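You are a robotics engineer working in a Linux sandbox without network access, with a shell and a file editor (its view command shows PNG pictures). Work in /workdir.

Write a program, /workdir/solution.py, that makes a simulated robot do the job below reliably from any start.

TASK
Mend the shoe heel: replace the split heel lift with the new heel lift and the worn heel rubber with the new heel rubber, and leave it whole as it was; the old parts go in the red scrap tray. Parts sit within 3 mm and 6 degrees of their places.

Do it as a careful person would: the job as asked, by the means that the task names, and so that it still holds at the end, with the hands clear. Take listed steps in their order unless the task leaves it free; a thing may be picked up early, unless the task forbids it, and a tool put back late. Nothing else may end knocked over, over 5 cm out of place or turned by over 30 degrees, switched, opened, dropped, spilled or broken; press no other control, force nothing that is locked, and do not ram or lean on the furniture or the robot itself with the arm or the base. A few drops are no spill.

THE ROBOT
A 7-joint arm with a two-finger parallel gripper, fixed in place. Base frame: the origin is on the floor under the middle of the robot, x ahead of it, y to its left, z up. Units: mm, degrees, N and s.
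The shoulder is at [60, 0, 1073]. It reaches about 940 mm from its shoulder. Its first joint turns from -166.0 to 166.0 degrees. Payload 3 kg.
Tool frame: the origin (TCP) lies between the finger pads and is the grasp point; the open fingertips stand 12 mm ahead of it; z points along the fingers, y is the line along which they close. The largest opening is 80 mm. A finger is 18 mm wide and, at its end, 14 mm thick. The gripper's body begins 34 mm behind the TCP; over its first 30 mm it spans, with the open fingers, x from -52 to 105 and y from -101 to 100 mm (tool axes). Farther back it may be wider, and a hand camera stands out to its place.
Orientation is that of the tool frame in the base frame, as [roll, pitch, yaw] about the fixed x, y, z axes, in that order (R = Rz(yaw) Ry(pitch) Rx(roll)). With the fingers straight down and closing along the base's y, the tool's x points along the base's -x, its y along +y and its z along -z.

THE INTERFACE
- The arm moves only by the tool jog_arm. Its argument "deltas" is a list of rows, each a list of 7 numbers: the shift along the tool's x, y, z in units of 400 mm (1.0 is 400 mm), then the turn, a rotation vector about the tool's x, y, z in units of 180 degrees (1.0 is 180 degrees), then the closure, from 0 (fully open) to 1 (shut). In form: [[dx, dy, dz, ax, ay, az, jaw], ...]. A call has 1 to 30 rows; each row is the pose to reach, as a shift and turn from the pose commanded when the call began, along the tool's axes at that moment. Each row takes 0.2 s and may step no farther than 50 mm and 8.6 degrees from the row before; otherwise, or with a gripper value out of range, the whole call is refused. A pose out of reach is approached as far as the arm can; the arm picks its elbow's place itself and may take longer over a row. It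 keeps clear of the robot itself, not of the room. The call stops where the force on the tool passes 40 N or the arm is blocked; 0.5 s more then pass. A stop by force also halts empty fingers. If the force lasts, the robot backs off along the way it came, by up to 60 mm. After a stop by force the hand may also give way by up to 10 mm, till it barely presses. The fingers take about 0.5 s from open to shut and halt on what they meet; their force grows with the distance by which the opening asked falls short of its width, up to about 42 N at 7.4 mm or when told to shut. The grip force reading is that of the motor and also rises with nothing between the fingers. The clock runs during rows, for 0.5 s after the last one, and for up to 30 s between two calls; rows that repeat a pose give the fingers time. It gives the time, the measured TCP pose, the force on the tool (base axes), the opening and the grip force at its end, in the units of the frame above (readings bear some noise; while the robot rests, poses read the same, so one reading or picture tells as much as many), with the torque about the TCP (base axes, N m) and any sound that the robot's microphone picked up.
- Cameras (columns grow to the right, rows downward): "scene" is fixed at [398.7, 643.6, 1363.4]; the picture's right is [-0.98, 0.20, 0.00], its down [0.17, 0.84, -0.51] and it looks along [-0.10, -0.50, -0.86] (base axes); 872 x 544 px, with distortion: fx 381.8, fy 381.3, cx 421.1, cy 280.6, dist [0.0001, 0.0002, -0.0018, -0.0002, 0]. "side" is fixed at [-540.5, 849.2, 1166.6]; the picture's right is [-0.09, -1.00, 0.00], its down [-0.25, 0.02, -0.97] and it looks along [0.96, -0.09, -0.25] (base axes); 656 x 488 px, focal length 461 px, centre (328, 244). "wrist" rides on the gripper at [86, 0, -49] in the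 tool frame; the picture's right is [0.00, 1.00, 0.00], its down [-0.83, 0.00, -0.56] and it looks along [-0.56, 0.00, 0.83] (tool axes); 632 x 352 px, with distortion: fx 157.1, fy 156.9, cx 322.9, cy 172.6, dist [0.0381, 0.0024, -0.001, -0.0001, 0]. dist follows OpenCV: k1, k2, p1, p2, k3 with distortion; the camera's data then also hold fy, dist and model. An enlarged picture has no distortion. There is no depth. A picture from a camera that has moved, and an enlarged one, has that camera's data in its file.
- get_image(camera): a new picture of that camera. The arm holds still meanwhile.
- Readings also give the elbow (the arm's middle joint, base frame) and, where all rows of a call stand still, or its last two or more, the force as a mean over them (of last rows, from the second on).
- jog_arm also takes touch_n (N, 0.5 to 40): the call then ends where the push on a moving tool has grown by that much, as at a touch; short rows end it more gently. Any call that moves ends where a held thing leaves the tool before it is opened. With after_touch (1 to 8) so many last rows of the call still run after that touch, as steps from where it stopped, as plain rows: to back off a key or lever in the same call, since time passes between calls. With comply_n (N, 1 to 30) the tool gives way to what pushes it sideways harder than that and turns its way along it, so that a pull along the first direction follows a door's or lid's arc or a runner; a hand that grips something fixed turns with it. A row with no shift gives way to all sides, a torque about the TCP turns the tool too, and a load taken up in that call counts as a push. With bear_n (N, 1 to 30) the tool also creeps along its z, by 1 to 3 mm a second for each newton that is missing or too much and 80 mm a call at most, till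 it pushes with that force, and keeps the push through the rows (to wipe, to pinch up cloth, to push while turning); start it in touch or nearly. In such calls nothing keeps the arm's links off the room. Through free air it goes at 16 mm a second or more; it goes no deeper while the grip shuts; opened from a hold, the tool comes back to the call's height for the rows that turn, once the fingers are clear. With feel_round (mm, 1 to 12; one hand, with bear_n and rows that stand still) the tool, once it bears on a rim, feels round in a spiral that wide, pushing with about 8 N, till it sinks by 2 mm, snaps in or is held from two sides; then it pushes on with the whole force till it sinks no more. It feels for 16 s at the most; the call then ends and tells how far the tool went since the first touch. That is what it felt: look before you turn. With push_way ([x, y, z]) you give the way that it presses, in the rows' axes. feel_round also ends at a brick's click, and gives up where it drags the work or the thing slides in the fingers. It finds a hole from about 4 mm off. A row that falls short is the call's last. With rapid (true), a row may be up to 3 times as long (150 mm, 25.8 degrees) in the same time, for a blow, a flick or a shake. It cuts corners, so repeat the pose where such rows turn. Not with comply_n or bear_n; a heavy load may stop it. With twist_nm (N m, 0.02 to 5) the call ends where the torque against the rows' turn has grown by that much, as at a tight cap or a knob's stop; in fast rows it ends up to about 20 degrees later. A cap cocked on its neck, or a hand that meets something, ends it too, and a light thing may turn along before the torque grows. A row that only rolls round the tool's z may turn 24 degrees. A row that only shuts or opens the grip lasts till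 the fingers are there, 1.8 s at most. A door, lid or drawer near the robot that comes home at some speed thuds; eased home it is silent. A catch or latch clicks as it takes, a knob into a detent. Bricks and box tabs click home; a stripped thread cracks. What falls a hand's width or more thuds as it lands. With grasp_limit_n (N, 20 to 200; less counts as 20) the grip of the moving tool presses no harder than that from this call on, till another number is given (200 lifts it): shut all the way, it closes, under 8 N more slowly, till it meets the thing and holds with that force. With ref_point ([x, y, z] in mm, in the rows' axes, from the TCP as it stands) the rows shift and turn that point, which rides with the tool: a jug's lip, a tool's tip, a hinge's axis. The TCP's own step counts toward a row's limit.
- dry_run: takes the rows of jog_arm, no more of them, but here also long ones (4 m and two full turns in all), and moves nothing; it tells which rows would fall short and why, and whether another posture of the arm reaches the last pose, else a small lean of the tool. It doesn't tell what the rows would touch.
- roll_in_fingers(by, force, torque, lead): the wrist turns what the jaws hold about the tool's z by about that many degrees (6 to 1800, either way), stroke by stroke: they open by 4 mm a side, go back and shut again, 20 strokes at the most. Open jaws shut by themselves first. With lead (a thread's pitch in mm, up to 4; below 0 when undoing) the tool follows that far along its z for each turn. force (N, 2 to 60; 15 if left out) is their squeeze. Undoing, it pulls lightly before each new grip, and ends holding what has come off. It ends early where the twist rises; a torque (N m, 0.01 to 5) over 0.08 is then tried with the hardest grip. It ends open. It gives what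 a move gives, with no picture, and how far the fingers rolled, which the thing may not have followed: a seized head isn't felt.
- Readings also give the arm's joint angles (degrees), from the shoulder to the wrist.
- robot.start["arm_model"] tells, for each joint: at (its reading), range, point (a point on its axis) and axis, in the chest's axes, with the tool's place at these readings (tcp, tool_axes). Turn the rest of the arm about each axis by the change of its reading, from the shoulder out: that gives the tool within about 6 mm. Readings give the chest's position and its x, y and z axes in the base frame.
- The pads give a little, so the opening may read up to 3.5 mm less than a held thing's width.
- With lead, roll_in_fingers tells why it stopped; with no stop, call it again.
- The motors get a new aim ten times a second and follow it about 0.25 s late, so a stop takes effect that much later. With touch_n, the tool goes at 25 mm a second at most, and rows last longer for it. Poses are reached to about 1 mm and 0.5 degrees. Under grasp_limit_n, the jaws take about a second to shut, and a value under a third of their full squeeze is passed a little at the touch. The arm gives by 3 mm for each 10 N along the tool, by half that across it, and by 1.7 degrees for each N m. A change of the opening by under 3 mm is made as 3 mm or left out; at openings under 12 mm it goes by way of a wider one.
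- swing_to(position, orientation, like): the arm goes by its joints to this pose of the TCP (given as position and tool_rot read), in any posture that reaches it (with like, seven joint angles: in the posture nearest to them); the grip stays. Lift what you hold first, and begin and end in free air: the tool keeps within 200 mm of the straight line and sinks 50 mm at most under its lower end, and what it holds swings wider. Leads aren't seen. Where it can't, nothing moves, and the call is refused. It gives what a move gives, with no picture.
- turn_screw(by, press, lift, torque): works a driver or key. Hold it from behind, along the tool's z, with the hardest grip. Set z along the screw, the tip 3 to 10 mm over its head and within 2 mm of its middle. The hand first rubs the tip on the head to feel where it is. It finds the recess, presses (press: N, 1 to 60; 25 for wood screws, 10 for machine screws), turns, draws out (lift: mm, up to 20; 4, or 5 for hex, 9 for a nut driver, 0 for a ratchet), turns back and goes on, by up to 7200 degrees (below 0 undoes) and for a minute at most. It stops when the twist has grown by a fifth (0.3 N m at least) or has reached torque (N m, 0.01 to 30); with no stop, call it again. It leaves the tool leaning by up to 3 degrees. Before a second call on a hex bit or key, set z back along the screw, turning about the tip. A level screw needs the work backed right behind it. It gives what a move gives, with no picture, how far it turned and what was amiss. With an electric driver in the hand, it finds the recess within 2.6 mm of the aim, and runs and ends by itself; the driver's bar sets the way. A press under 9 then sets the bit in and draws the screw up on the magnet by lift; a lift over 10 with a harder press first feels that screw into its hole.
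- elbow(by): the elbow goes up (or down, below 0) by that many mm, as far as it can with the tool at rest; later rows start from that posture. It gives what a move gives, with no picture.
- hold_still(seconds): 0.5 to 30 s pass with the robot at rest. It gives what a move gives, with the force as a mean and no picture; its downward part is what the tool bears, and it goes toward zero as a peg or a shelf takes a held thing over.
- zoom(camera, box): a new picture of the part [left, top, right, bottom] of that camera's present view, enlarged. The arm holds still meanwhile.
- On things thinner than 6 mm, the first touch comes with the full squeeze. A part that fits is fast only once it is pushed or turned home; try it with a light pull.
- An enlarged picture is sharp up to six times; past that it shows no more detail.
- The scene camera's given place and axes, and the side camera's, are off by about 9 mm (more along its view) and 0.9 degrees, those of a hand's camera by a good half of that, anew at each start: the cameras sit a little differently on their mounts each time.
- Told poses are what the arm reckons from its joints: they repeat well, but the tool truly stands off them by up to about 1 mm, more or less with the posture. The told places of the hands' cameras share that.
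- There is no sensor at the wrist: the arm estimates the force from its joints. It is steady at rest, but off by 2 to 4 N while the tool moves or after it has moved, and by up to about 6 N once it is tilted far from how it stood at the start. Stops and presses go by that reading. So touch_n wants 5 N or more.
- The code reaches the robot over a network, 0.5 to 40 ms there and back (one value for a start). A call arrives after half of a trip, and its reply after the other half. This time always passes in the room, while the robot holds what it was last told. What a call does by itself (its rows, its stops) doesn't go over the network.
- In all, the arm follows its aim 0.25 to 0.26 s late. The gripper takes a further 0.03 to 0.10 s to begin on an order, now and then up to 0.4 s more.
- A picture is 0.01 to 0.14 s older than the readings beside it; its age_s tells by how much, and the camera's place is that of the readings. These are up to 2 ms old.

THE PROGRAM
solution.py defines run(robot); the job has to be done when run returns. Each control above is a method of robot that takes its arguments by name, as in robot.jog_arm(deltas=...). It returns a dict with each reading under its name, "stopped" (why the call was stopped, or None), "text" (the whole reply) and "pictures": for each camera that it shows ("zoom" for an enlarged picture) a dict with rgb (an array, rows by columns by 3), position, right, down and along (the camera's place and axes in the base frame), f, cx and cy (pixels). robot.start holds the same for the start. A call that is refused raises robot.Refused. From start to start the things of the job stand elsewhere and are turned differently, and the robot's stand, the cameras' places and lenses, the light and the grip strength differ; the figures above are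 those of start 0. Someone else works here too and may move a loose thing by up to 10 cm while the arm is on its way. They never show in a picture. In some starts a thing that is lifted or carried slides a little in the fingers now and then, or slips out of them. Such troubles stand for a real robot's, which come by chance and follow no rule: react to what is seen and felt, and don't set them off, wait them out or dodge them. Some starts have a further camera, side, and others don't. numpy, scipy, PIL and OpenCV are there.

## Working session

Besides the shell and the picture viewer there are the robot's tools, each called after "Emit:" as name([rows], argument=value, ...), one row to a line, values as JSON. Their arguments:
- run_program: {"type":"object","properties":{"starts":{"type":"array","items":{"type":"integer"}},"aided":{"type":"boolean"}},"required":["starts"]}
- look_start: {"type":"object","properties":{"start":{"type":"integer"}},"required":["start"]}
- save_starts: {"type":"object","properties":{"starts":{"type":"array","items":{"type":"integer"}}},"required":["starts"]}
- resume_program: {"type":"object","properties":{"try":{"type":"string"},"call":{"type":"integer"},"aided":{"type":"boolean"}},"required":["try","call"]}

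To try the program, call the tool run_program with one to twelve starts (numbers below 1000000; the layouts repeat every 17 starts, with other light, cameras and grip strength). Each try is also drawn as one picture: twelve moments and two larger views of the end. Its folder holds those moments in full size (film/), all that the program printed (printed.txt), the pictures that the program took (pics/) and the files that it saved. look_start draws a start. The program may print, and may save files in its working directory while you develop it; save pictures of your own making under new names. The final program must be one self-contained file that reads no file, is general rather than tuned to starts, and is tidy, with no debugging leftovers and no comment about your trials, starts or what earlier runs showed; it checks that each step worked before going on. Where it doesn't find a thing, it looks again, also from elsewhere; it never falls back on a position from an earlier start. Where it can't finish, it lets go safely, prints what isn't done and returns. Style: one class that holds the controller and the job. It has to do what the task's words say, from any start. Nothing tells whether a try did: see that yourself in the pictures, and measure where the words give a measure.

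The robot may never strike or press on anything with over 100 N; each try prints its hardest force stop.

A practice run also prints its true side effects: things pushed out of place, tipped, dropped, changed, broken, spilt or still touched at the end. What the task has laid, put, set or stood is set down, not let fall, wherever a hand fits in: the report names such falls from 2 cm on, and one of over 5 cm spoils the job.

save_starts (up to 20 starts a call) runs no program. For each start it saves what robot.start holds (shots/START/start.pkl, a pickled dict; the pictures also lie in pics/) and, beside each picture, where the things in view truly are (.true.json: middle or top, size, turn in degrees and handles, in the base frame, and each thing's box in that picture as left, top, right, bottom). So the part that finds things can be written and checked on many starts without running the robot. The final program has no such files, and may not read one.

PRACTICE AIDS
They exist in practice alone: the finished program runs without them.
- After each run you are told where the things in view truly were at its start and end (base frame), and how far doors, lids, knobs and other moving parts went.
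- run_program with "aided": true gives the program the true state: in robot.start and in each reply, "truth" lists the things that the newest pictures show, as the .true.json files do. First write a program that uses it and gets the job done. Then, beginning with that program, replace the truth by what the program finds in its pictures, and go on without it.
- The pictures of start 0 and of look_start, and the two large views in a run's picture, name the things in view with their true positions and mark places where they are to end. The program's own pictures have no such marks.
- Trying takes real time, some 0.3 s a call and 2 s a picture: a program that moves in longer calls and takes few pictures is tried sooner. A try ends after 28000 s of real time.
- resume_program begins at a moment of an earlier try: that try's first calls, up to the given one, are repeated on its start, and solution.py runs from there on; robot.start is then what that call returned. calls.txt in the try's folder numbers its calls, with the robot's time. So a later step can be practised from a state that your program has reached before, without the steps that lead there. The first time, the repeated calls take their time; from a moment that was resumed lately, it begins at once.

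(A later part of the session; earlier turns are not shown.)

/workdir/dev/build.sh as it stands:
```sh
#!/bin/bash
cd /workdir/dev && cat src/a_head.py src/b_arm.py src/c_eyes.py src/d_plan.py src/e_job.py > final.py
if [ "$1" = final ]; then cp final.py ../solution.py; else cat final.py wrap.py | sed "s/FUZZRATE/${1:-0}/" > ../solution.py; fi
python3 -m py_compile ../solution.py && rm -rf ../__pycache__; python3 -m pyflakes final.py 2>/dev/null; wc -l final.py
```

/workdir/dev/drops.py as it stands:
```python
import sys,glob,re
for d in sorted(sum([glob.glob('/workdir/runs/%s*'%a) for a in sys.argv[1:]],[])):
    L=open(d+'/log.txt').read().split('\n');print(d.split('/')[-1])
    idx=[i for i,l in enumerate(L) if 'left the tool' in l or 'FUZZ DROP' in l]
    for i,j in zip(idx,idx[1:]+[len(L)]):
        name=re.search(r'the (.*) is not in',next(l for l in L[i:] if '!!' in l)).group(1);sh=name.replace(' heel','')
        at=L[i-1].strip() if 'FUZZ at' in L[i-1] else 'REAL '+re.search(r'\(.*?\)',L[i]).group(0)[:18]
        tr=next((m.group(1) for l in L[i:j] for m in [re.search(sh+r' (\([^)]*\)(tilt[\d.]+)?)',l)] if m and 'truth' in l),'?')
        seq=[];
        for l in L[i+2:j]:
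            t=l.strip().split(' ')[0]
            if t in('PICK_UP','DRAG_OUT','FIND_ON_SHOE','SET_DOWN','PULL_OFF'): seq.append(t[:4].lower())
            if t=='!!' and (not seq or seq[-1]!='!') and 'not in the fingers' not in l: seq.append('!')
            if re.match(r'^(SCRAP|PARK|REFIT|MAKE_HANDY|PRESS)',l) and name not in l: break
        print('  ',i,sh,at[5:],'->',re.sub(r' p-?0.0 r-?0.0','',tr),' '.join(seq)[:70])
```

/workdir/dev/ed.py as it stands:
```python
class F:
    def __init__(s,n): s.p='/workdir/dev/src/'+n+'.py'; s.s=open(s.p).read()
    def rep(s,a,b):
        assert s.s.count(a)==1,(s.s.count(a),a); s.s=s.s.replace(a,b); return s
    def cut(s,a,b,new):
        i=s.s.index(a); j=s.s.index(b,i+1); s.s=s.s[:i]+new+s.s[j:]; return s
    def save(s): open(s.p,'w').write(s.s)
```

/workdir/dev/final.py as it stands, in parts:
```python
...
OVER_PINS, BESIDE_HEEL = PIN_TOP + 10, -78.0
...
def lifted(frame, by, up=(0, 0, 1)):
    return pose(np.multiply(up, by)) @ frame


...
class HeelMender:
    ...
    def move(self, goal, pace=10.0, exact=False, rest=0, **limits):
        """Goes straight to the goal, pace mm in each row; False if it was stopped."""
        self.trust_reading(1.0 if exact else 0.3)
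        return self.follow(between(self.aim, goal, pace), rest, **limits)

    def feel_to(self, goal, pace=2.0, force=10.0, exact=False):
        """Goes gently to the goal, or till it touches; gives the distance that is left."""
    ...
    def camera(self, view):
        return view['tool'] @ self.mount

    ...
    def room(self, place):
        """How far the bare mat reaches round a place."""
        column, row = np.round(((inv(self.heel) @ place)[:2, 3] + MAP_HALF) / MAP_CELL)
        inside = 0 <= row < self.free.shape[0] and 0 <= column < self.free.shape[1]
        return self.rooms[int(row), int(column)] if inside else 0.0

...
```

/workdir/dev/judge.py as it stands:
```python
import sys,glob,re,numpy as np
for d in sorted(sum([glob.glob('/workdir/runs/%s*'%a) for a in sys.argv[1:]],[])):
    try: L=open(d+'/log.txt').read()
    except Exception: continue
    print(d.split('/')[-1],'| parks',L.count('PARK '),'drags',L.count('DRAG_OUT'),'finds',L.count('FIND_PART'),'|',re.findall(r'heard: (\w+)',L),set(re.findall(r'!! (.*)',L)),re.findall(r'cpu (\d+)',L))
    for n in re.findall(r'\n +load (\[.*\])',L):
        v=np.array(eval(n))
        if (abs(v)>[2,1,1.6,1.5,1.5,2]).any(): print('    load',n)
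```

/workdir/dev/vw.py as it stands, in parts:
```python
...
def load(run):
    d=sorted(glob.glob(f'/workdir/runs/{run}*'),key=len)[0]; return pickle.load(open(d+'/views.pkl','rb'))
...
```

Emit:
resume_program(try="017_start5", call=365, aided=true)

```text
start 5: the program ran to its end; ended at 812 s after 83 calls; force stops 0; side effects: none; picture: runs/021_start5/film.png
truly, at the start (base frame, mm): broad heel lift middle [305.0, 605.0, 820.0], turned -45.0 degrees; new heel lift middle [268.0, 744.0, 744.0], turned 108.0 degrees; red heel lift middle [307.0, 603.0, 836.0], turned -45.0 degrees; small heel lift middle [307.0, 602.0, 844.0], turned -45.0 degrees; new heel rubber middle [350.0, 662.0, 744.0], turned 80.0 degrees; split heel lift middle [306.0, 604.0, 828.0], turned -45.0 degrees; worn heel rubber middle [308.0, 601.0, 853.0], turned -45.0 degrees; red scrap tray top [501.0, 359.0, 744.0], turned -45.0 degrees
truly, at the end (base frame, mm): broad heel lift middle [304.0, 605.0, 820.0], turned -44.0 degrees; new heel lift middle [306.0, 604.0, 828.0], turned -45.0 degrees; red heel lift middle [307.0, 603.0, 836.0], turned -45.0 degrees; small heel lift middle [307.0, 602.0, 844.0], turned -45.0 degrees; new heel rubber middle [308.0, 601.0, 854.0], turned -44.0 degrees; split heel lift middle [477.0, 343.0, 748.0], turned -90.0 degrees; worn heel rubber middle [525.0, 384.0, 748.0], turned -90.0 degrees; red scrap tray top [501.0, 359.0, 744.0], turned -45.0 degrees; heel leaflet middle [489.0, 744.0, 873.0], turned -45.0 degrees; red scrap tray middle [501.0, 359.0, 754.0], turned -45.0 degrees
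True
```

```bash
cd /workdir/dev; grep -n "PICK_UP\|plan_grasp\|truth new r\|load \[\|SET_DOWN\|!! \|w 0.0\|SEE_T" ../runs/021_start5/log.txt | cut -c1-150 | head -24; grep -n "left the tool" ../runs/016_start109/log.txt ../runs/016_start106/log.txt | cut -c1-80; ls ../shots
```

```text
28:    SEE_TILTED new heel rubber (0.0 0.0 112.8 y-0.0 p0.0 r0.0) range(0, 91, 15)
75:   SEE_TILTED new heel rubber (-79.4 -37.4 25.3 y-60.0 p0.0 r0.0) [90 70 50]
81:  PICK_UP new heel rubber
82:   plan_grasp new heel rubber (-73.8 -35.5 23.0 y-60.5 p-0.0 r90.0) -> [(-83.4 -40.1 26.7 y29.5 p52.0 r-0.0) 70.10] 0.1s
92:      truth new rubber (-78.8 -37.4 66.2 y-60.9 p0.0 r0.0)tilt90
103:    load [9.3, -6.8, 10.4, 10.3, -17.1, -69.6]
107:     truth new rubber (-158.6 -84.8 80.2 y-89.9 p0.0 r0.0)tilt38
108:   SET_DOWN (-105.0 -85.0 0.0 y-0.0 p0.0 r0.0) 14
111:       truth new rubber (-114.1 -88.3 49.2 y-18.9 p0.0 r0.0)tilt28
114:     load [11.9, -7.2, 11.5, 10.5, -17.2, -68.2]
121:  PICK_UP new heel rubber
122:   plan_grasp new heel rubber (-105.0 -85.0 0.0 y-0.0 p0.0 r0.0) -> [(-103.4 -85.0 13.2 y-0.0 p0.0 r0.0) 64.60] 0.2s
125:     truth new rubber (-114.8 -87.6 4.2 y-18.9 p0.0 r0.0)
127:  PICK_UP new heel rubber
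128:   plan_grasp new heel rubber (-114.0 -87.5 -0.1 y-19.2 p0.1 r0.0) -> [(-112.8 -88.9 13.1 y-13.2 p0.1 r-0.0) 67.36] 0.3s
137:      truth new rubber (-114.8 -89.0 47.2 y-18.9 p0.0 r0.0)
140:    load [2.0, 0.8, 1.2, -0.2, -1.0, -5.8]
144:     truth new rubber (-2.4 -0.6 127.2 y0.1 p0.0 r0.0)tilt1
147:   load [2.0, 0.7, 1.2, -0.2, -1.0, -5.7]
154:   truth new rubber (-1.0 -0.6 114.2 y1.1 p0.0 r0.0)
../runs/016_start109/log.txt:178:    #124 t227 n18 (-2.4 -1.2 154.4 y0.8 p-0.3 r
../runs/016_start106/log.txt:111:   #79 t134 n18 (-340.6 -98.9 135.1 y-0.3 p-0.2
../runs/016_start106/log.txt:199:    #135 t226 n13 (-0.8 -0.8 154.7 y-0.4 p-0.2 
0
1
10
11
12
13
14
15
16
2
3
4
5
6
7
8
9
```

Emit:
save_starts(starts=[102,106,109])

```text
shots/102: start.pkl, pics/000_scene.true.json, pics/000_wrist.true.json, pics/000_side.true.json
shots/106: start.pkl, pics/000_scene.true.json, pics/000_wrist.true.json, pics/000_side.true.json
shots/109: start.pkl, pics/000_scene.true.json, pics/000_wrist.true.json, pics/000_side.true.json
```

```bash
cd /workdir/dev && cat > e35.py <<'EOF'
from ed import F
(F('e_job')
 .rep("""        \"\"\"Measures how the held part lies in the fingers.\"\"\"
        name = self.held
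""", """        \"\"\"Measures how the held part lies in the fingers; False if it doesn't show well enough.\"\"\"
        name = self.held
        if self.load[0, 2] < -0.5:  # Its face is turned away from the camera.
            return False
""").save())
EOF
python3 e35.py; ./build.sh 0 && python3 res.py 016_start109 178 NEW_LIFT "BROAD" "-280,-107" "" refit
```

```text
1325 final.py
124
```

Emit:
resume_program(try="016_start109", call=124, aided=true)

```text
start 109: the program ran to its end; ended at 345 s after 57 calls; force stops 0; side effects: none; picture: runs/023_start109/film.png
truly, at the start (base frame, mm): broad heel lift middle [411.0, 640.0, 820.0], turned -45.0 degrees; new heel lift middle [144.0, 761.0, 744.0], turned -119.0 degrees; red heel lift middle [413.0, 638.0, 836.0], turned -45.0 degrees; small heel lift middle [413.0, 637.0, 844.0], turned -45.0 degrees; new heel rubber middle [275.0, 678.0, 744.0], turned -94.0 degrees; split heel lift middle [412.0, 639.0, 828.0], turned -45.0 degrees; worn heel rubber middle [414.0, 637.0, 853.0], turned -45.0 degrees; red scrap tray top [607.0, 395.0, 744.0], turned -45.0 degrees; red scrap tray middle [607.0, 395.0, 754.0], turned -45.0 degrees
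truly, at the end (base frame, mm): broad heel lift middle [411.0, 640.0, 820.0], turned -45.0 degrees; new heel lift middle [412.0, 639.0, 828.0], turned -45.0 degrees; red heel lift middle [236.0, 758.0, 744.0], turned -45.0 degrees; small heel lift middle [334.0, 555.0, 744.0], turned -135.0 degrees; new heel rubber middle [275.0, 678.0, 744.0], turned -94.0 degrees; split heel lift middle [625.0, 419.0, 748.0], turned 0.0 degrees; worn heel rubber middle [580.0, 370.0, 748.0], turned 0.0 degrees; heel leaflet middle [509.0, 795.0, 873.0], turned -46.0 degrees; red scrap tray middle [607.0, 394.0, 754.0], turned -45.0 degrees
True
```

```bash
cd /workdir/dev; grep -n "PICK_UP\|plan_grasp\|truth new l\|load \[\|SET_DOWN\|!! \|w 0.0\|SEE_T\|DRAG" ../runs/022_start109/log.txt | cut -c1-150 | head -24; ./build.sh 0 && python3 res.py 016_start106 199 NEW_LIFT "BROAD" "-121,-99" "" refit
```

```text
1325 final.py
135grep: ../runs/022_start109/log.txt: No such file or directory
```

Emit:
resume_program(try="016_start106", call=135, aided=true)

```text
start 106: the program ran to its end; ended at 398 s after 80 calls; force stops 0; side effects: none; picture: runs/024_start106/film.png
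truly, at the start (base frame, mm): broad heel lift middle [375.0, 534.0, 820.0], turned -45.0 degrees; new heel lift middle [224.0, 547.0, 744.0], turned -49.0 degrees; red heel lift middle [377.0, 532.0, 836.0], turned -45.0 degrees; small heel lift middle [378.0, 531.0, 844.0], turned -45.0 degrees; new heel rubber middle [315.0, 610.0, 744.0], turned -109.0 degrees; split heel lift middle [376.0, 533.0, 828.0], turned -45.0 degrees; worn heel rubber middle [379.0, 530.0, 853.0], turned -45.0 degrees; red scrap tray top [571.0, 288.0, 744.0], turned -45.0 degrees
truly, at the end (base frame, mm): broad heel lift middle [375.0, 534.0, 820.0], turned -44.0 degrees; new heel lift middle [376.0, 533.0, 828.0], turned -45.0 degrees; red heel lift middle [105.0, 663.0, 744.0], turned -45.0 degrees; small heel lift middle [212.0, 662.0, 744.0], turned -45.0 degrees; new heel rubber middle [315.0, 610.0, 744.0], turned -109.0 degrees; split heel lift middle [590.0, 316.0, 748.0], turned 0.0 degrees; worn heel rubber middle [545.0, 268.0, 748.0], turned -90.0 degrees; red scrap tray top [571.0, 289.0, 744.0], turned -45.0 degrees; heel leaflet middle [506.0, 686.0, 873.0], turned -42.0 degrees; red scrap tray middle [571.0, 289.0, 754.0], turned -45.0 degrees
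Trouble: the new heel lift has shifted in the fingers.
True
```

```bash
cd /workdir/dev; grep -n "PICK_UP\|plan_grasp\|plan_drag\|truth new l\|load \[\|SET_DOWN\|!! \|w 0.0\|SEE_T\|DRAG\|stopped" ../runs/023_start106/log.txt | cut -c1-170 | head -24
```

```text
grep: ../runs/023_start106/log.txt: No such file or directory
```

```bash
cd /workdir/dev; for r in 023_start109 024_start106; do grep -n "PICK_UP\|plan_grasp\|plan_drag\|truth new l\|load \[\|SET_DOWN\|!! \|w 0.0\|SEE_T\|DRAG\|stopped" ../runs/$r/log.txt | cut -c1-150 | head -18; echo; done; awk '/DRAG_OUT/{c=1} c&&/#/{print; n++} n>8{exit}' ../runs/024_start106/log.txt | cut -c1-130; grep -o "leaflet ([^)]*)" ../runs/024_start106/log.txt
```

```text
31:    SEE_TILTED new heel lift (0.0 0.0 112.8 y0.0 p0.0 r0.0) range(0, 91, 15)
40:  PICK_UP new heel lift
41:   plan_grasp new heel lift (-18.9 -2.7 112.0 y2.7 p14.5 r72.4) -> [(-25.8 -9.8 123.8 y105.0 p27.6 r20.4) 79.79] 0.2s
51:    load [-2.2, -3.0, -1.3, 41.7, -37.5, -89.2]
56:     truth new lift (-281.0 -115.8 74.6 y-89.1 p0.0 r0.0)tilt50
57:   SET_DOWN (-225.0 -115.0 0.0 y0.0 p0.0 r0.0) 14
60:     load [-2.2, -3.0, -1.3, 41.7, -37.5, -89.2]
66:  PICK_UP new heel lift
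67:   plan_grasp new heel lift (-225.0 -115.0 0.0 y0.0 p0.0 r0.0) -> [(-226.6 -115.0 13.2 y0.0 p0.0 r0.0) 73.80] 0.3s
70:     truth new lift (-228.7 -115.9 3.6 y6.9 p0.0 r0.0)
72:  PICK_UP new heel lift
73:   plan_grasp new heel lift (-224.2 -115.9 -0.0 y6.8 p0.0 r-0.0) -> [(-225.8 -116.1 13.2 y6.8 p0.0 r0.0) 73.80] 0.2s
78:     #42 t323 n7 t=10.0 (-225.9 -115.3 18.9 y6.7 p0.2 r-0.2) F [-0.6, -1.1, -0.3] w 72.6 g 0.0 stopped in row 7: touch
83:      truth new lift (-228.7 -117.3 44.6 y6.9 p0.0 r0.0) red lift (-212.9 -39.6 3.6 y-0.1 p0.0 r0.0)
86:    load [0.0, 0.3, -0.8, 0.6, -0.4, 0.0]
90:     truth new lift (-5.0 -0.4 126.6 y-0.1 p0.0 r0.0)
93:   load [-0.1, 0.2, -0.8, 0.6, -0.4, 0.1]
101:   truth new lift (-4.2 0.3 87.6 y-0.1 p0.0 r0.0)

31:    SEE_TILTED new heel lift (0.0 0.0 112.8 y-0.0 p0.0 r0.0) range(0, 91, 15)
52:  PICK_UP new heel lift
53:   plan_grasp new heel lift (0.5 74.6 -0.0 y2.3 p-0.0 r-0.0) -> None 0.4s
54:   DRAG_OUT new heel lift
57:    plan_drag new heel lift (1.1 74.5 0.0 y2.4 p0.0 r-0.0) [] -> [(-66.9 71.7 20.0 y-87.6 p0.0 r0.0) (-146.6 64.6 20.0 y-87.6 p0.0 r0.0)] 7.5s
62:      #29 t311 n20 t=10.0 (-66.9 72.7 19.6 y-87.8 p-0.2 r-0.6) F [0.4, 1.1, 1.5] w 80.1 g 0.0 stopped in row 20: touch
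63:      #30 t313 n12 t=10.0 (-66.8 72.6 19.9 y-88.0 p-0.1 r-0.2) F [0.2, -0.1, 1.0] w 80.1 g 0.1 stopped in row 8: touch
70:     truth new lift (-82.8 66.8 3.6 y3.0 p0.0 r0.0)tilt180 heel leaflet (-20.7 199.8 132.7 y3.0 p0.0 r0.0)
73:  PICK_UP new heel lift
74:   plan_grasp new heel lift (-79.2 66.7 0.0 y2.6 p0.0 r0.0) -> [(-81.1 60.0 13.2 y-81.4 p-0.0 r-0.0) 79.79] 0.5s
83:      truth new lift (-82.8 66.8 45.7 y3.0 p0.0 r0.0)tilt180
86:    load [-8.0, 4.2, 0.2, -0.2, 0.2, 83.9]
90:     truth new lift (-5.0 6.1 126.7 y-2.0 p0.0 r0.0)tilt178
93:   load [-14.2, 4.0, 0.0, -1.8, -1.6, 82.3]
97:     truth new lift (-159.1 -100.1 74.7 y82.0 p0.0 r0.0)tilt178
98:   SET_DOWN (-90.0 -100.0 0.0 y-0.0 p0.0 r0.0) 14
101:       truth new lift (-95.4 -100.1 45.7 y0.0 p0.0 r0.0)tilt180
104:     load [-14.2, 4.0, 0.1, -1.9, -1.7, 82.3]

      #23 t289 n9 (-38.0 35.7 150.5 y44.9 p-0.1 r0.2) F [0.7, 1.2, -0.6] w 80.1 g 0.0 
      #25 t297 n3 (-38.0 35.7 150.5 y44.9 p-0.1 r0.2) F [0.6, 1.4, -0.6] w 80.1 g 0.0 
      #26 t302 n20 (-66.5 72.0 135.4 y-87.7 p-0.1 r0.1) F [-0.1, 1.0, -0.2] w 80.1 g 0.0 
      #27 t303 n5 (-66.9 71.2 90.2 y-87.6 p-0.1 r0.1) F [1.1, 1.1, -1.1] w 80.1 g 0.1 
      #28 t306 n12 t=10.0 (-66.4 71.9 31.6 y-87.6 p-0.0 r-0.0) F [-0.2, 1.2, 0.2] w 80.1 g 0.0 
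      #29 t311 n20 t=10.0 (-66.9 72.7 19.6 y-87.8 p-0.2 r-0.6) F [0.4, 1.1, 1.5] w 80.1 g 0.0 stopped in row 20: touch
      #30 t313 n12 t=10.0 (-66.8 72.6 19.9 y-88.0 p-0.1 r-0.2) F [0.2, -0.1, 1.0] w 80.1 g 0.1 stopped in row 8: touch
      #31 t314 n3 (-66.3 71.6 20.0 y-87.2 p-0.1 r-0.0) F [-1.2, 0.1, 6.8] w 80.1 g 0.2 
      #32 t318 n20 (-142.9 66.3 19.5 y-87.6 p0.0 r-0.4) F [0.9, 0.5, 11.5] w 80.1 g 0.1 
leaflet (-20.7 198.4 132.7 y3.0 p0.0 r0.0)
leaflet (-20.7 199.8 132.7 y3.0 p0.0 r0.0)
```

```bash
cd /workdir/runs; n=$(grep -n "stopped" 016_start105/log.txt | grep -v "touch\|left the tool" | head -1 | cut -d: -f1); sed -n "$((n-12)),$((n+5))p" 016_start105/log.txt | cut -c1-200; grep -c "DRAG_OUT" 016*/log.txt | tr '\n' ' '; python3 ../dev/judge.py 016 | grep -v "^    load" | cut -c1-120
```

```text
    #81 t131 n4 (-0.9 0.6 114.1 y-0.2 p0.0 r-0.0) F [1.0, 0.1, -0.6] w 51.8 g 39.1 
    #82 t133 n7 (-0.8 0.1 146.4 y-0.2 p0.0 r-0.0) F [-0.8, -0.7, -2.3] w 51.8 g 39.6 
 plan_parking  -> (-210.0 -100.0 0.0 y-0.0 p0.0 r0.0) 0.3s
   #83 t137 n16 (-264.5 -100.2 85.2 y0.2 p-0.1 r0.0) F [-0.3, -0.2, -0.2] w 51.8 g 39.0 
 SET_DOWN (-210.0 -100.0 0.0 y-0.0 p0.0 r0.0) 14
    #85 t138 n4 (-210.2 -99.6 56.9 y0.2 p-0.1 r0.0) F [-0.8, -0.1, -0.5] w 51.8 g 39.0 
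  CHECK_LOAD 
   fit v20 red heel lift (-209.6 -100.3 42.7 y0.3 p-0.2 r-0.0) -> [(-209.7 -99.6 42.5 y0.4 p-0.1 r0.1) 0.91] 0.0s
   spot v20 red heel lift (-209.6 -100.3 42.7 y0.3 p-0.2 r-0.0) -> [(-209.7 -99.6 42.5 y0.4 p-0.1 r0.1) 0.91] 0.2s
   load [0.0, 0.0, -0.8, 0.1, -0.1, 0.2]
    #87 t139 n1 (-210.8 -100.4 56.5 y-0.3 p-0.1 r-0.0) F [0.1, 0.2, -0.3] w 51.8 g 39.0 
    #88 t141 n6 t=10.0 (-210.9 -99.9 28.4 y-0.3 p-0.1 r-0.0) F [0.2, 1.0, -0.4] w 51.8 g 38.6 
    #89 t144 n11 t=10.0 (-210.5 -99.9 13.9 y-0.3 p-0.1 r-0.0) F [-0.1, 0.1, -0.7] w 51.8 g 39.0 stopped in row 11: the force on the tool passed its limit at 40 N (the readings are from after the stop)
    #90 t146 n3 (-210.4 -100.0 13.9 y-0.3 p-0.1 r-0.0) F [0.0, 0.1, -0.7] w 65.8 g 0.0 
    #91 t148 n8 (-210.7 -100.0 83.8 y-0.3 p-0.1 r0.1) F [-0.3, -1.0, -1.7] w 65.8 g 0.0 
SCRAP split heel lift
 FIND_TRAY 
    #92 t151 n16 (250.2 -32.6 190.2 y-0.3 p-0.1 r-0.0) F [-0.3, -1.1, -1.4] w 65.8 g 0.1 
016_start102/log.txt:5 016_start103/log.txt:0 016_start104/log.txt:0 016_start105/log.txt:1 016_start106/log.txt:5 016_start107/log.txt:1 016_start108/log.txt:0 016_start109/log.txt:0 016_start110/log.txt:0 016_start102 | parks 2 drags 5 finds 1 | ['pop'] {'the red heel lift is not in the fingers', 'no pose to look from'} ['2
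016_start103 | parks 3 drags 0 finds 0 | ['pop', 'snap'] set() ['32']
016_start104 | parks 3 drags 0 finds 0 | ['pop', 'snap'] set() ['32']
016_start105 | parks 3 drags 1 finds 1 | ['pop', 'snap'] set() ['36']
016_start106 | parks 3 drags 5 finds 6 | ['pop', 'thud'] {'the red heel lift is not in the fingers', 'the hand cannot ge
016_start107 | parks 4 drags 1 finds 2 | ['pop', 'snap'] {'the new heel lift has shifted in the fingers'} ['41']
016_start108 | parks 2 drags 0 finds 2 | ['pop', 'snap'] {'the worn heel rubber is not in the fingers', 'the split heel 
016_start109 | parks 2 drags 0 finds 5 | ['pop'] {'the new heel lift is not in the fingers', 'the new heel lift is not i
016_start110 | parks 4 drags 0 finds 2 | ['pop', 'snap'] {'the new heel rubber is not in the fingers'} ['35']
```

```bash
cd /workdir/dev && cat > e36.py <<'EOF'
from ed import F
(F('e_job')
 .rep("""        if self.feel_to(lifted(tool, 14), 5.0) > 3:
            raise RuntimeError(f'something is in the way of the {self.held}')
        self.feel_to(lifted(tool, -1.5), 1.5)
""", """        if self.feel_to(lifted(tool, 11), 5.0) > 3:
            raise RuntimeError(f'something is in the way of the {self.held}')
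        self.feel_to(lifted(tool, -1.5), 1.0)
""")
 .rep("self.move(lifted(self.aim, BESIDE_HEEL, self.heel[:3, 1]), 15.0)", "self.move(lifted(self.aim, BESIDE_HEEL, self.heel[:3, 1]), 27.0)").save())
EOF
python3 e36.py; ./build.sh 0.004; awk 'length > 105 {print FILENAME": "FNR": "length": "$0}' src/*.py
```

```text
1325 final.py
src/d_plan.py: 202: 106:             room, gaps = self.room(place), [norm((place - other)[:2, 3]) for other in self.lying.values()]
```

Emit:
run_program(starts=[17,24,26,30,33,20], aided=true)

```text
start 17: the program ran to its end; ended at 421 s after 261 calls; force stops 0; side effects: none; picture: runs/025_start17/film.png
truly, at the start (base frame, mm): broad heel lift middle [411.0, 640.0, 820.0], turned -45.0 degrees; new heel lift middle [196.0, 694.0, 744.0], turned 51.0 degrees; red heel lift middle [413.0, 638.0, 836.0], turned -45.0 degrees; small heel lift middle [414.0, 637.0, 844.0], turned -45.0 degrees; new heel rubber middle [299.0, 648.0, 744.0], turned -159.0 degrees; split heel lift middle [412.0, 639.0, 828.0], turned -45.0 degrees; worn heel rubber middle [414.0, 636.0, 853.0], turned -45.0 degrees; red scrap tray top [607.0, 394.0, 744.0], turned -45.0 degrees
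truly, at the end (base frame, mm): broad heel lift middle [411.0, 640.0, 820.0], turned -45.0 degrees; new heel lift middle [412.0, 639.0, 828.0], turned -45.0 degrees; red heel lift middle [413.0, 638.0, 836.0], turned -45.0 degrees; small heel lift middle [413.0, 637.0, 844.0], turned -44.0 degrees; new heel rubber middle [414.0, 636.0, 853.0], turned -45.0 degrees; split heel lift middle [627.0, 420.0, 748.0], turned -77.0 degrees; worn heel rubber middle [581.0, 371.0, 748.0], turned -88.0 degrees; red scrap tray top [607.0, 394.0, 744.0], turned -45.0 degrees; heel leaflet middle [542.0, 805.0, 873.0], turned -38.0 degrees; red scrap tray middle [607.0, 394.0, 754.0], turned -45.0 degrees
Trouble: the worn heel rubber is not in the fingers.
Trouble: the split heel lift is not in the fingers.
Trouble: the new heel rubber is not in the fingers.
The heel is mended and the old parts are in the tray.

start 24: the program ran to its end; ended at 424 s after 261 calls; force stops 0; side effects: none; picture: runs/025_start24/film.png
truly, at the start (base frame, mm): broad heel lift middle [411.0, 640.0, 820.0], turned -45.0 degrees; new heel lift middle [144.0, 761.0, 744.0], turned -119.0 degrees; red heel lift middle [413.0, 638.0, 836.0], turned -45.0 degrees; small heel lift middle [414.0, 637.0, 844.0], turned -45.0 degrees; new heel rubber middle [275.0, 678.0, 744.0], turned -94.0 degrees; split heel lift middle [412.0, 639.0, 828.0], turned -45.0 degrees; worn heel rubber middle [414.0, 636.0, 853.0], turned -45.0 degrees; red scrap tray top [607.0, 394.0, 744.0], turned -45.0 degrees
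truly, at the end (base frame, mm): broad heel lift middle [411.0, 640.0, 820.0], turned -45.0 degrees; new heel lift middle [412.0, 639.0, 828.0], turned -45.0 degrees; red heel lift middle [413.0, 638.0, 836.0], turned -45.0 degrees; small heel lift middle [414.0, 637.0, 844.0], turned -45.0 degrees; new heel rubber middle [414.0, 636.0, 853.0], turned -45.0 degrees; split heel lift middle [626.0, 419.0, 748.0], turned 0.0 degrees; worn heel rubber middle [585.0, 372.0, 748.0], turned -89.0 degrees; red scrap tray top [607.0, 393.0, 744.0], turned -45.0 degrees; heel leaflet middle [509.0, 795.0, 873.0], turned -46.0 degrees; red scrap tray middle [607.0, 393.0, 754.0], turned -45.0 degrees
Trouble: the small heel lift is not in the fingers.
The heel is mended and the old parts are in the tray.

start 26: the program ran to its end; ended at 377 s after 238 calls; force stops 0; side effects: none; picture: runs/025_start26/film.png
truly, at the start (base frame, mm): broad heel lift middle [376.0, 463.0, 820.0], turned -45.0 degrees; new heel lift middle [357.0, 546.0, 744.0], turned -12.0 degrees; red heel lift middle [377.0, 461.0, 836.0], turned -45.0 degrees; small heel lift middle [378.0, 461.0, 844.0], turned -45.0 degrees; new heel rubber middle [167.0, 489.0, 744.0], turned 51.0 degrees; split heel lift middle [376.0, 462.0, 828.0], turned -45.0 degrees; worn heel rubber middle [379.0, 460.0, 853.0], turned -45.0 degrees; red scrap tray top [571.0, 218.0, 744.0], turned -45.0 degrees
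truly, at the end (base frame, mm): broad heel lift middle [376.0, 463.0, 820.0], turned -45.0 degrees; new heel lift middle [376.0, 462.0, 828.0], turned -45.0 degrees; red heel lift middle [378.0, 461.0, 836.0], turned -45.0 degrees; small heel lift middle [379.0, 460.0, 844.0], turned -45.0 degrees; new heel rubber middle [379.0, 460.0, 853.0], turned -45.0 degrees; split heel lift middle [592.0, 244.0, 748.0], turned 0.0 degrees; worn heel rubber middle [548.0, 195.0, 748.0], turned -90.0 degrees; red scrap tray top [571.0, 218.0, 744.0], turned -45.0 degrees; heel leaflet middle [560.0, 602.0, 873.0], turned -45.0 degrees; red scrap tray middle [571.0, 218.0, 754.0], turned -45.0 degrees
Trouble: the red heel lift is not in the fingers.
The heel is mended and the old parts are in the tray.

start 30: the program ran to its end; ended at 492 s after 294 calls; force stops 0; side effects: none; picture: runs/025_start30/film.png
truly, at the start (base frame, mm): broad heel lift middle [446.0, 604.0, 820.0], turned -45.0 degrees; new heel lift middle [404.0, 706.0, 744.0], turned 0.0 degrees; red heel lift middle [448.0, 603.0, 836.0], turned -45.0 degrees; small heel lift middle [449.0, 602.0, 844.0], turned -45.0 degrees; new heel rubber middle [330.0, 542.0, 744.0], turned 88.0 degrees; split heel lift middle [447.0, 604.0, 828.0], turned -45.0 degrees; worn heel rubber middle [450.0, 601.0, 853.0], turned -45.0 degrees; red scrap tray top [642.0, 359.0, 744.0], turned -45.0 degrees
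truly, at the end (base frame, mm): broad heel lift middle [446.0, 605.0, 820.0], turned -45.0 degrees; new heel lift middle [447.0, 603.0, 828.0], turned -45.0 degrees; red heel lift middle [448.0, 602.0, 836.0], turned -45.0 degrees; small heel lift middle [449.0, 602.0, 844.0], turned -45.0 degrees; new heel rubber middle [450.0, 601.0, 853.0], turned -45.0 degrees; split heel lift middle [661.0, 384.0, 748.0], turned -75.0 degrees; worn heel rubber middle [619.0, 337.0, 748.0], turned -90.0 degrees; red scrap tray top [642.0, 359.0, 744.0], turned -45.0 degrees; heel leaflet middle [631.0, 744.0, 873.0], turned -45.0 degrees; red scrap tray middle [642.0, 359.0, 754.0], turned -45.0 degrees
Trouble: the split heel lift is not in the fingers.
Trouble: the red heel lift is not in the fingers.
Trouble: the red heel lift is not in the fingers.
The heel is mended and the old parts are in the tray.

start 33: the program ran to its end; ended at 553 s after 299 calls; force stops 1, the hardest at 40 N; side effects: none; picture: runs/025_start33/film.png
truly, at the start (base frame, mm): broad heel lift middle [376.0, 604.0, 820.0], turned -45.0 degrees; new heel lift middle [186.0, 715.0, 744.0], turned -35.0 degrees; red heel lift middle [377.0, 603.0, 836.0], turned -45.0 degrees; small heel lift middle [378.0, 602.0, 844.0], turned -45.0 degrees; new heel rubber middle [270.0, 543.0, 744.0], turned -24.0 degrees; split heel lift middle [376.0, 604.0, 828.0], turned -45.0 degrees; worn heel rubber middle [379.0, 601.0, 853.0], turned -45.0 degrees; red scrap tray top [571.0, 359.0, 744.0], turned -45.0 degrees
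truly, at the end (base frame, mm): broad heel lift middle [376.0, 605.0, 820.0], turned -45.0 degrees; new heel lift middle [377.0, 604.0, 828.0], turned -45.0 degrees; red heel lift middle [378.0, 603.0, 836.0], turned -45.0 degrees; small heel lift middle [379.0, 602.0, 844.0], turned -45.0 degrees; new heel rubber middle [379.0, 601.0, 853.0], turned -45.0 degrees; split heel lift middle [588.0, 384.0, 748.0], turned 0.0 degrees; worn heel rubber middle [546.0, 338.0, 748.0], turned -90.0 degrees; red scrap tray top [570.0, 359.0, 744.0], turned -45.0 degrees; heel leaflet middle [582.0, 684.0, 873.0], turned -46.0 degrees; red scrap tray middle [570.0, 359.0, 754.0], turned -45.0 degrees
Trouble: the red heel lift is not in the fingers.
Trouble: the new heel lift is not in the fingers.
The heel is mended and the old parts are in the tray.

start 20: the program ran to its end; ended at 576 s after 324 calls; force stops 0; side effects: none; picture: runs/025_start20/film.png
truly, at the start (base frame, mm): broad heel lift middle [340.0, 499.0, 820.0], turned -45.0 degrees; new heel lift middle [337.0, 378.0, 744.0], turned -87.0 degrees; red heel lift middle [342.0, 497.0, 836.0], turned -45.0 degrees; small heel lift middle [343.0, 496.0, 844.0], turned -45.0 degrees; new heel rubber middle [235.0, 555.0, 744.0], turned 85.0 degrees; split heel lift middle [341.0, 498.0, 828.0], turned -45.0 degrees; worn heel rubber middle [344.0, 495.0, 853.0], turned -45.0 degrees; red scrap tray top [536.0, 253.0, 744.0], turned -45.0 degrees; red scrap tray middle [536.0, 253.0, 754.0], turned -45.0 degrees
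truly, at the end (base frame, mm): broad heel lift middle [340.0, 498.0, 820.0], turned -45.0 degrees; new heel lift middle [341.0, 497.0, 828.0], turned -45.0 degrees; red heel lift middle [342.0, 497.0, 836.0], turned -45.0 degrees; small heel lift middle [343.0, 496.0, 844.0], turned -45.0 degrees; new heel rubber middle [344.0, 495.0, 853.0], turned -45.0 degrees; split heel lift middle [558.0, 282.0, 748.0], turned -1.0 degrees; worn heel rubber middle [512.0, 230.0, 748.0], turned -89.0 degrees; heel leaflet middle [500.0, 657.0, 873.0], turned -44.0 degrees; red scrap tray middle [536.0, 253.0, 754.0], turned -45.0 degrees
Trouble: the split heel lift is not in the fingers.
Trouble: the split heel lift is not in the fingers.
Trouble: the red heel lift is not in the fingers.
The heel is mended and the old parts are in the tray.
```

```bash
cd /workdir/dev && python3 drops.py 025
```

```text
025_start17
   78 worn rubber at [305.5, -68.6, 37.2] -> (305.2 -69.0 7.6 y-45.1) 
   181 split lift at [206.0, -114.7, 93.0] -> (187.7 -116.9 3.6 y-92.1) pick set_
   378 new rubber at [-0.0, 0.2, 107.8] -> (-0.9 0.1 113.6 y-0.1) find pull
025_start20
   153 split lift at [-0.0, -96.5, 122.2] -> (-1.5 -84.1 4.4 y-27.9) pick
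   187 split lift at [203.9, -114.5, 44.7] -> (214.2 -114.1 4.4 y6.1) pick drag pick set_
   398 red lift at [-149.8, -83.0, 64.5] -> (-176.9 -81.7 4.4 y0.1) pick
025_start24
   104 small lift at [-27.5, -141.9, 86.0] -> (-30.1 -142.1 5.2 y4.6) pick set_
025_start26
   234 red lift at [-0.1, -0.4, 118.8] -> (-2.3 0.2 96.0 y-0.1) find pull
025_start30
   154 split lift at [57.2, -121.4, 101.4] -> (45.6 -118.1 3.8 y-86.0) pick set_
   294 red lift at [-0.3, -0.0, 122.8] -> (-3.2 0.0 95.8 y-1.0) find pull
   323 red lift at [-0.4, -65.2, 122.9] -> (-5.3 -81.3 3.8 y1.0) find pick
025_start33
   119 red lift at [-0.0, 0.1, 122.8] -> (-3.0 0.1 95.5 y1.1) find pull set_
   218 new lift at [-0.2, 0.1, 122.8] -> (33.8 -76.2 8.5 y46.1)tilt10 find pick drag pick drag pick drag pick
```

```bash
cd /workdir/dev && cat > e37.py <<'EOF'
from ed import F
(F('d_plan')
 .rep("""            room, gaps = self.room(place), [norm((place - other)[:2, 3]) for other in self.lying.values()]
            if room > 42:
""", """            room = self.room(place)
            if room > 42:
                gaps = [norm((place - other)[:2, 3]) for other in self.lying.values()]
""").save())
EOF
python3 e37.py; ./build.sh final; cp -r src src_final1; cmp final.py ../solution.py && grep -n "open(\|pickle\|truth\|FUZZ\|print(\|start [0-9]\|trial" ../solution.py; grep -n "#" ../solution.py
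```

```text
1326 final.py
1286:                print(f'Trouble: {trouble}.')
1320:            print('Not done:', '; '.join(' '.join([words, *parts]) for words, _, *parts in undone))
1322:            print('The heel is mended and the old parts are in the tray.')
18:# The parts are D-shaped plates: length behind the origin, half width, thickness, seat's height.
33:# Boxes as x, y and z ranges: the hand without its fingers in the tool's frame, and the shoe on
34:# its stand in the heel's frame, there with the radius of the upright corners.
41:FINGER = ((14, -7, 12), (16, -11, -7), (20, -19, -11), (26, -34, -19))  # thickness over a z range
47:# Ranges of redness, blueness and brightness, less those of the mat.
61:# How far a fit may stray from its guess: shifts along x, y, z, then turns about them.
334:    # Moving
397:    # Seeing
522:        # The stacked layers offer parallel edges, so a middling fit is tried again a little aside.
529:    # Keeping clear
626:                continue  # Askew, the pads would meet the round end.
764:    # Finding things
952:                for other, place in self.lying.items():  # Its neighbours may have been pushed.
958:        # From above, a part that stands on its edge shows as a bar.
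1008:    # Handling parts
1013:        if self.load[0, 2] < -0.5:  # Its face is turned away from the camera.
1017:        if name == NEW_RUBBER:  # The grip squashes it, so it is measured along a stretched y.
1021:        score += 0.12  # The known pose stands unless another one fits clearly better.
1266:    # The job
```

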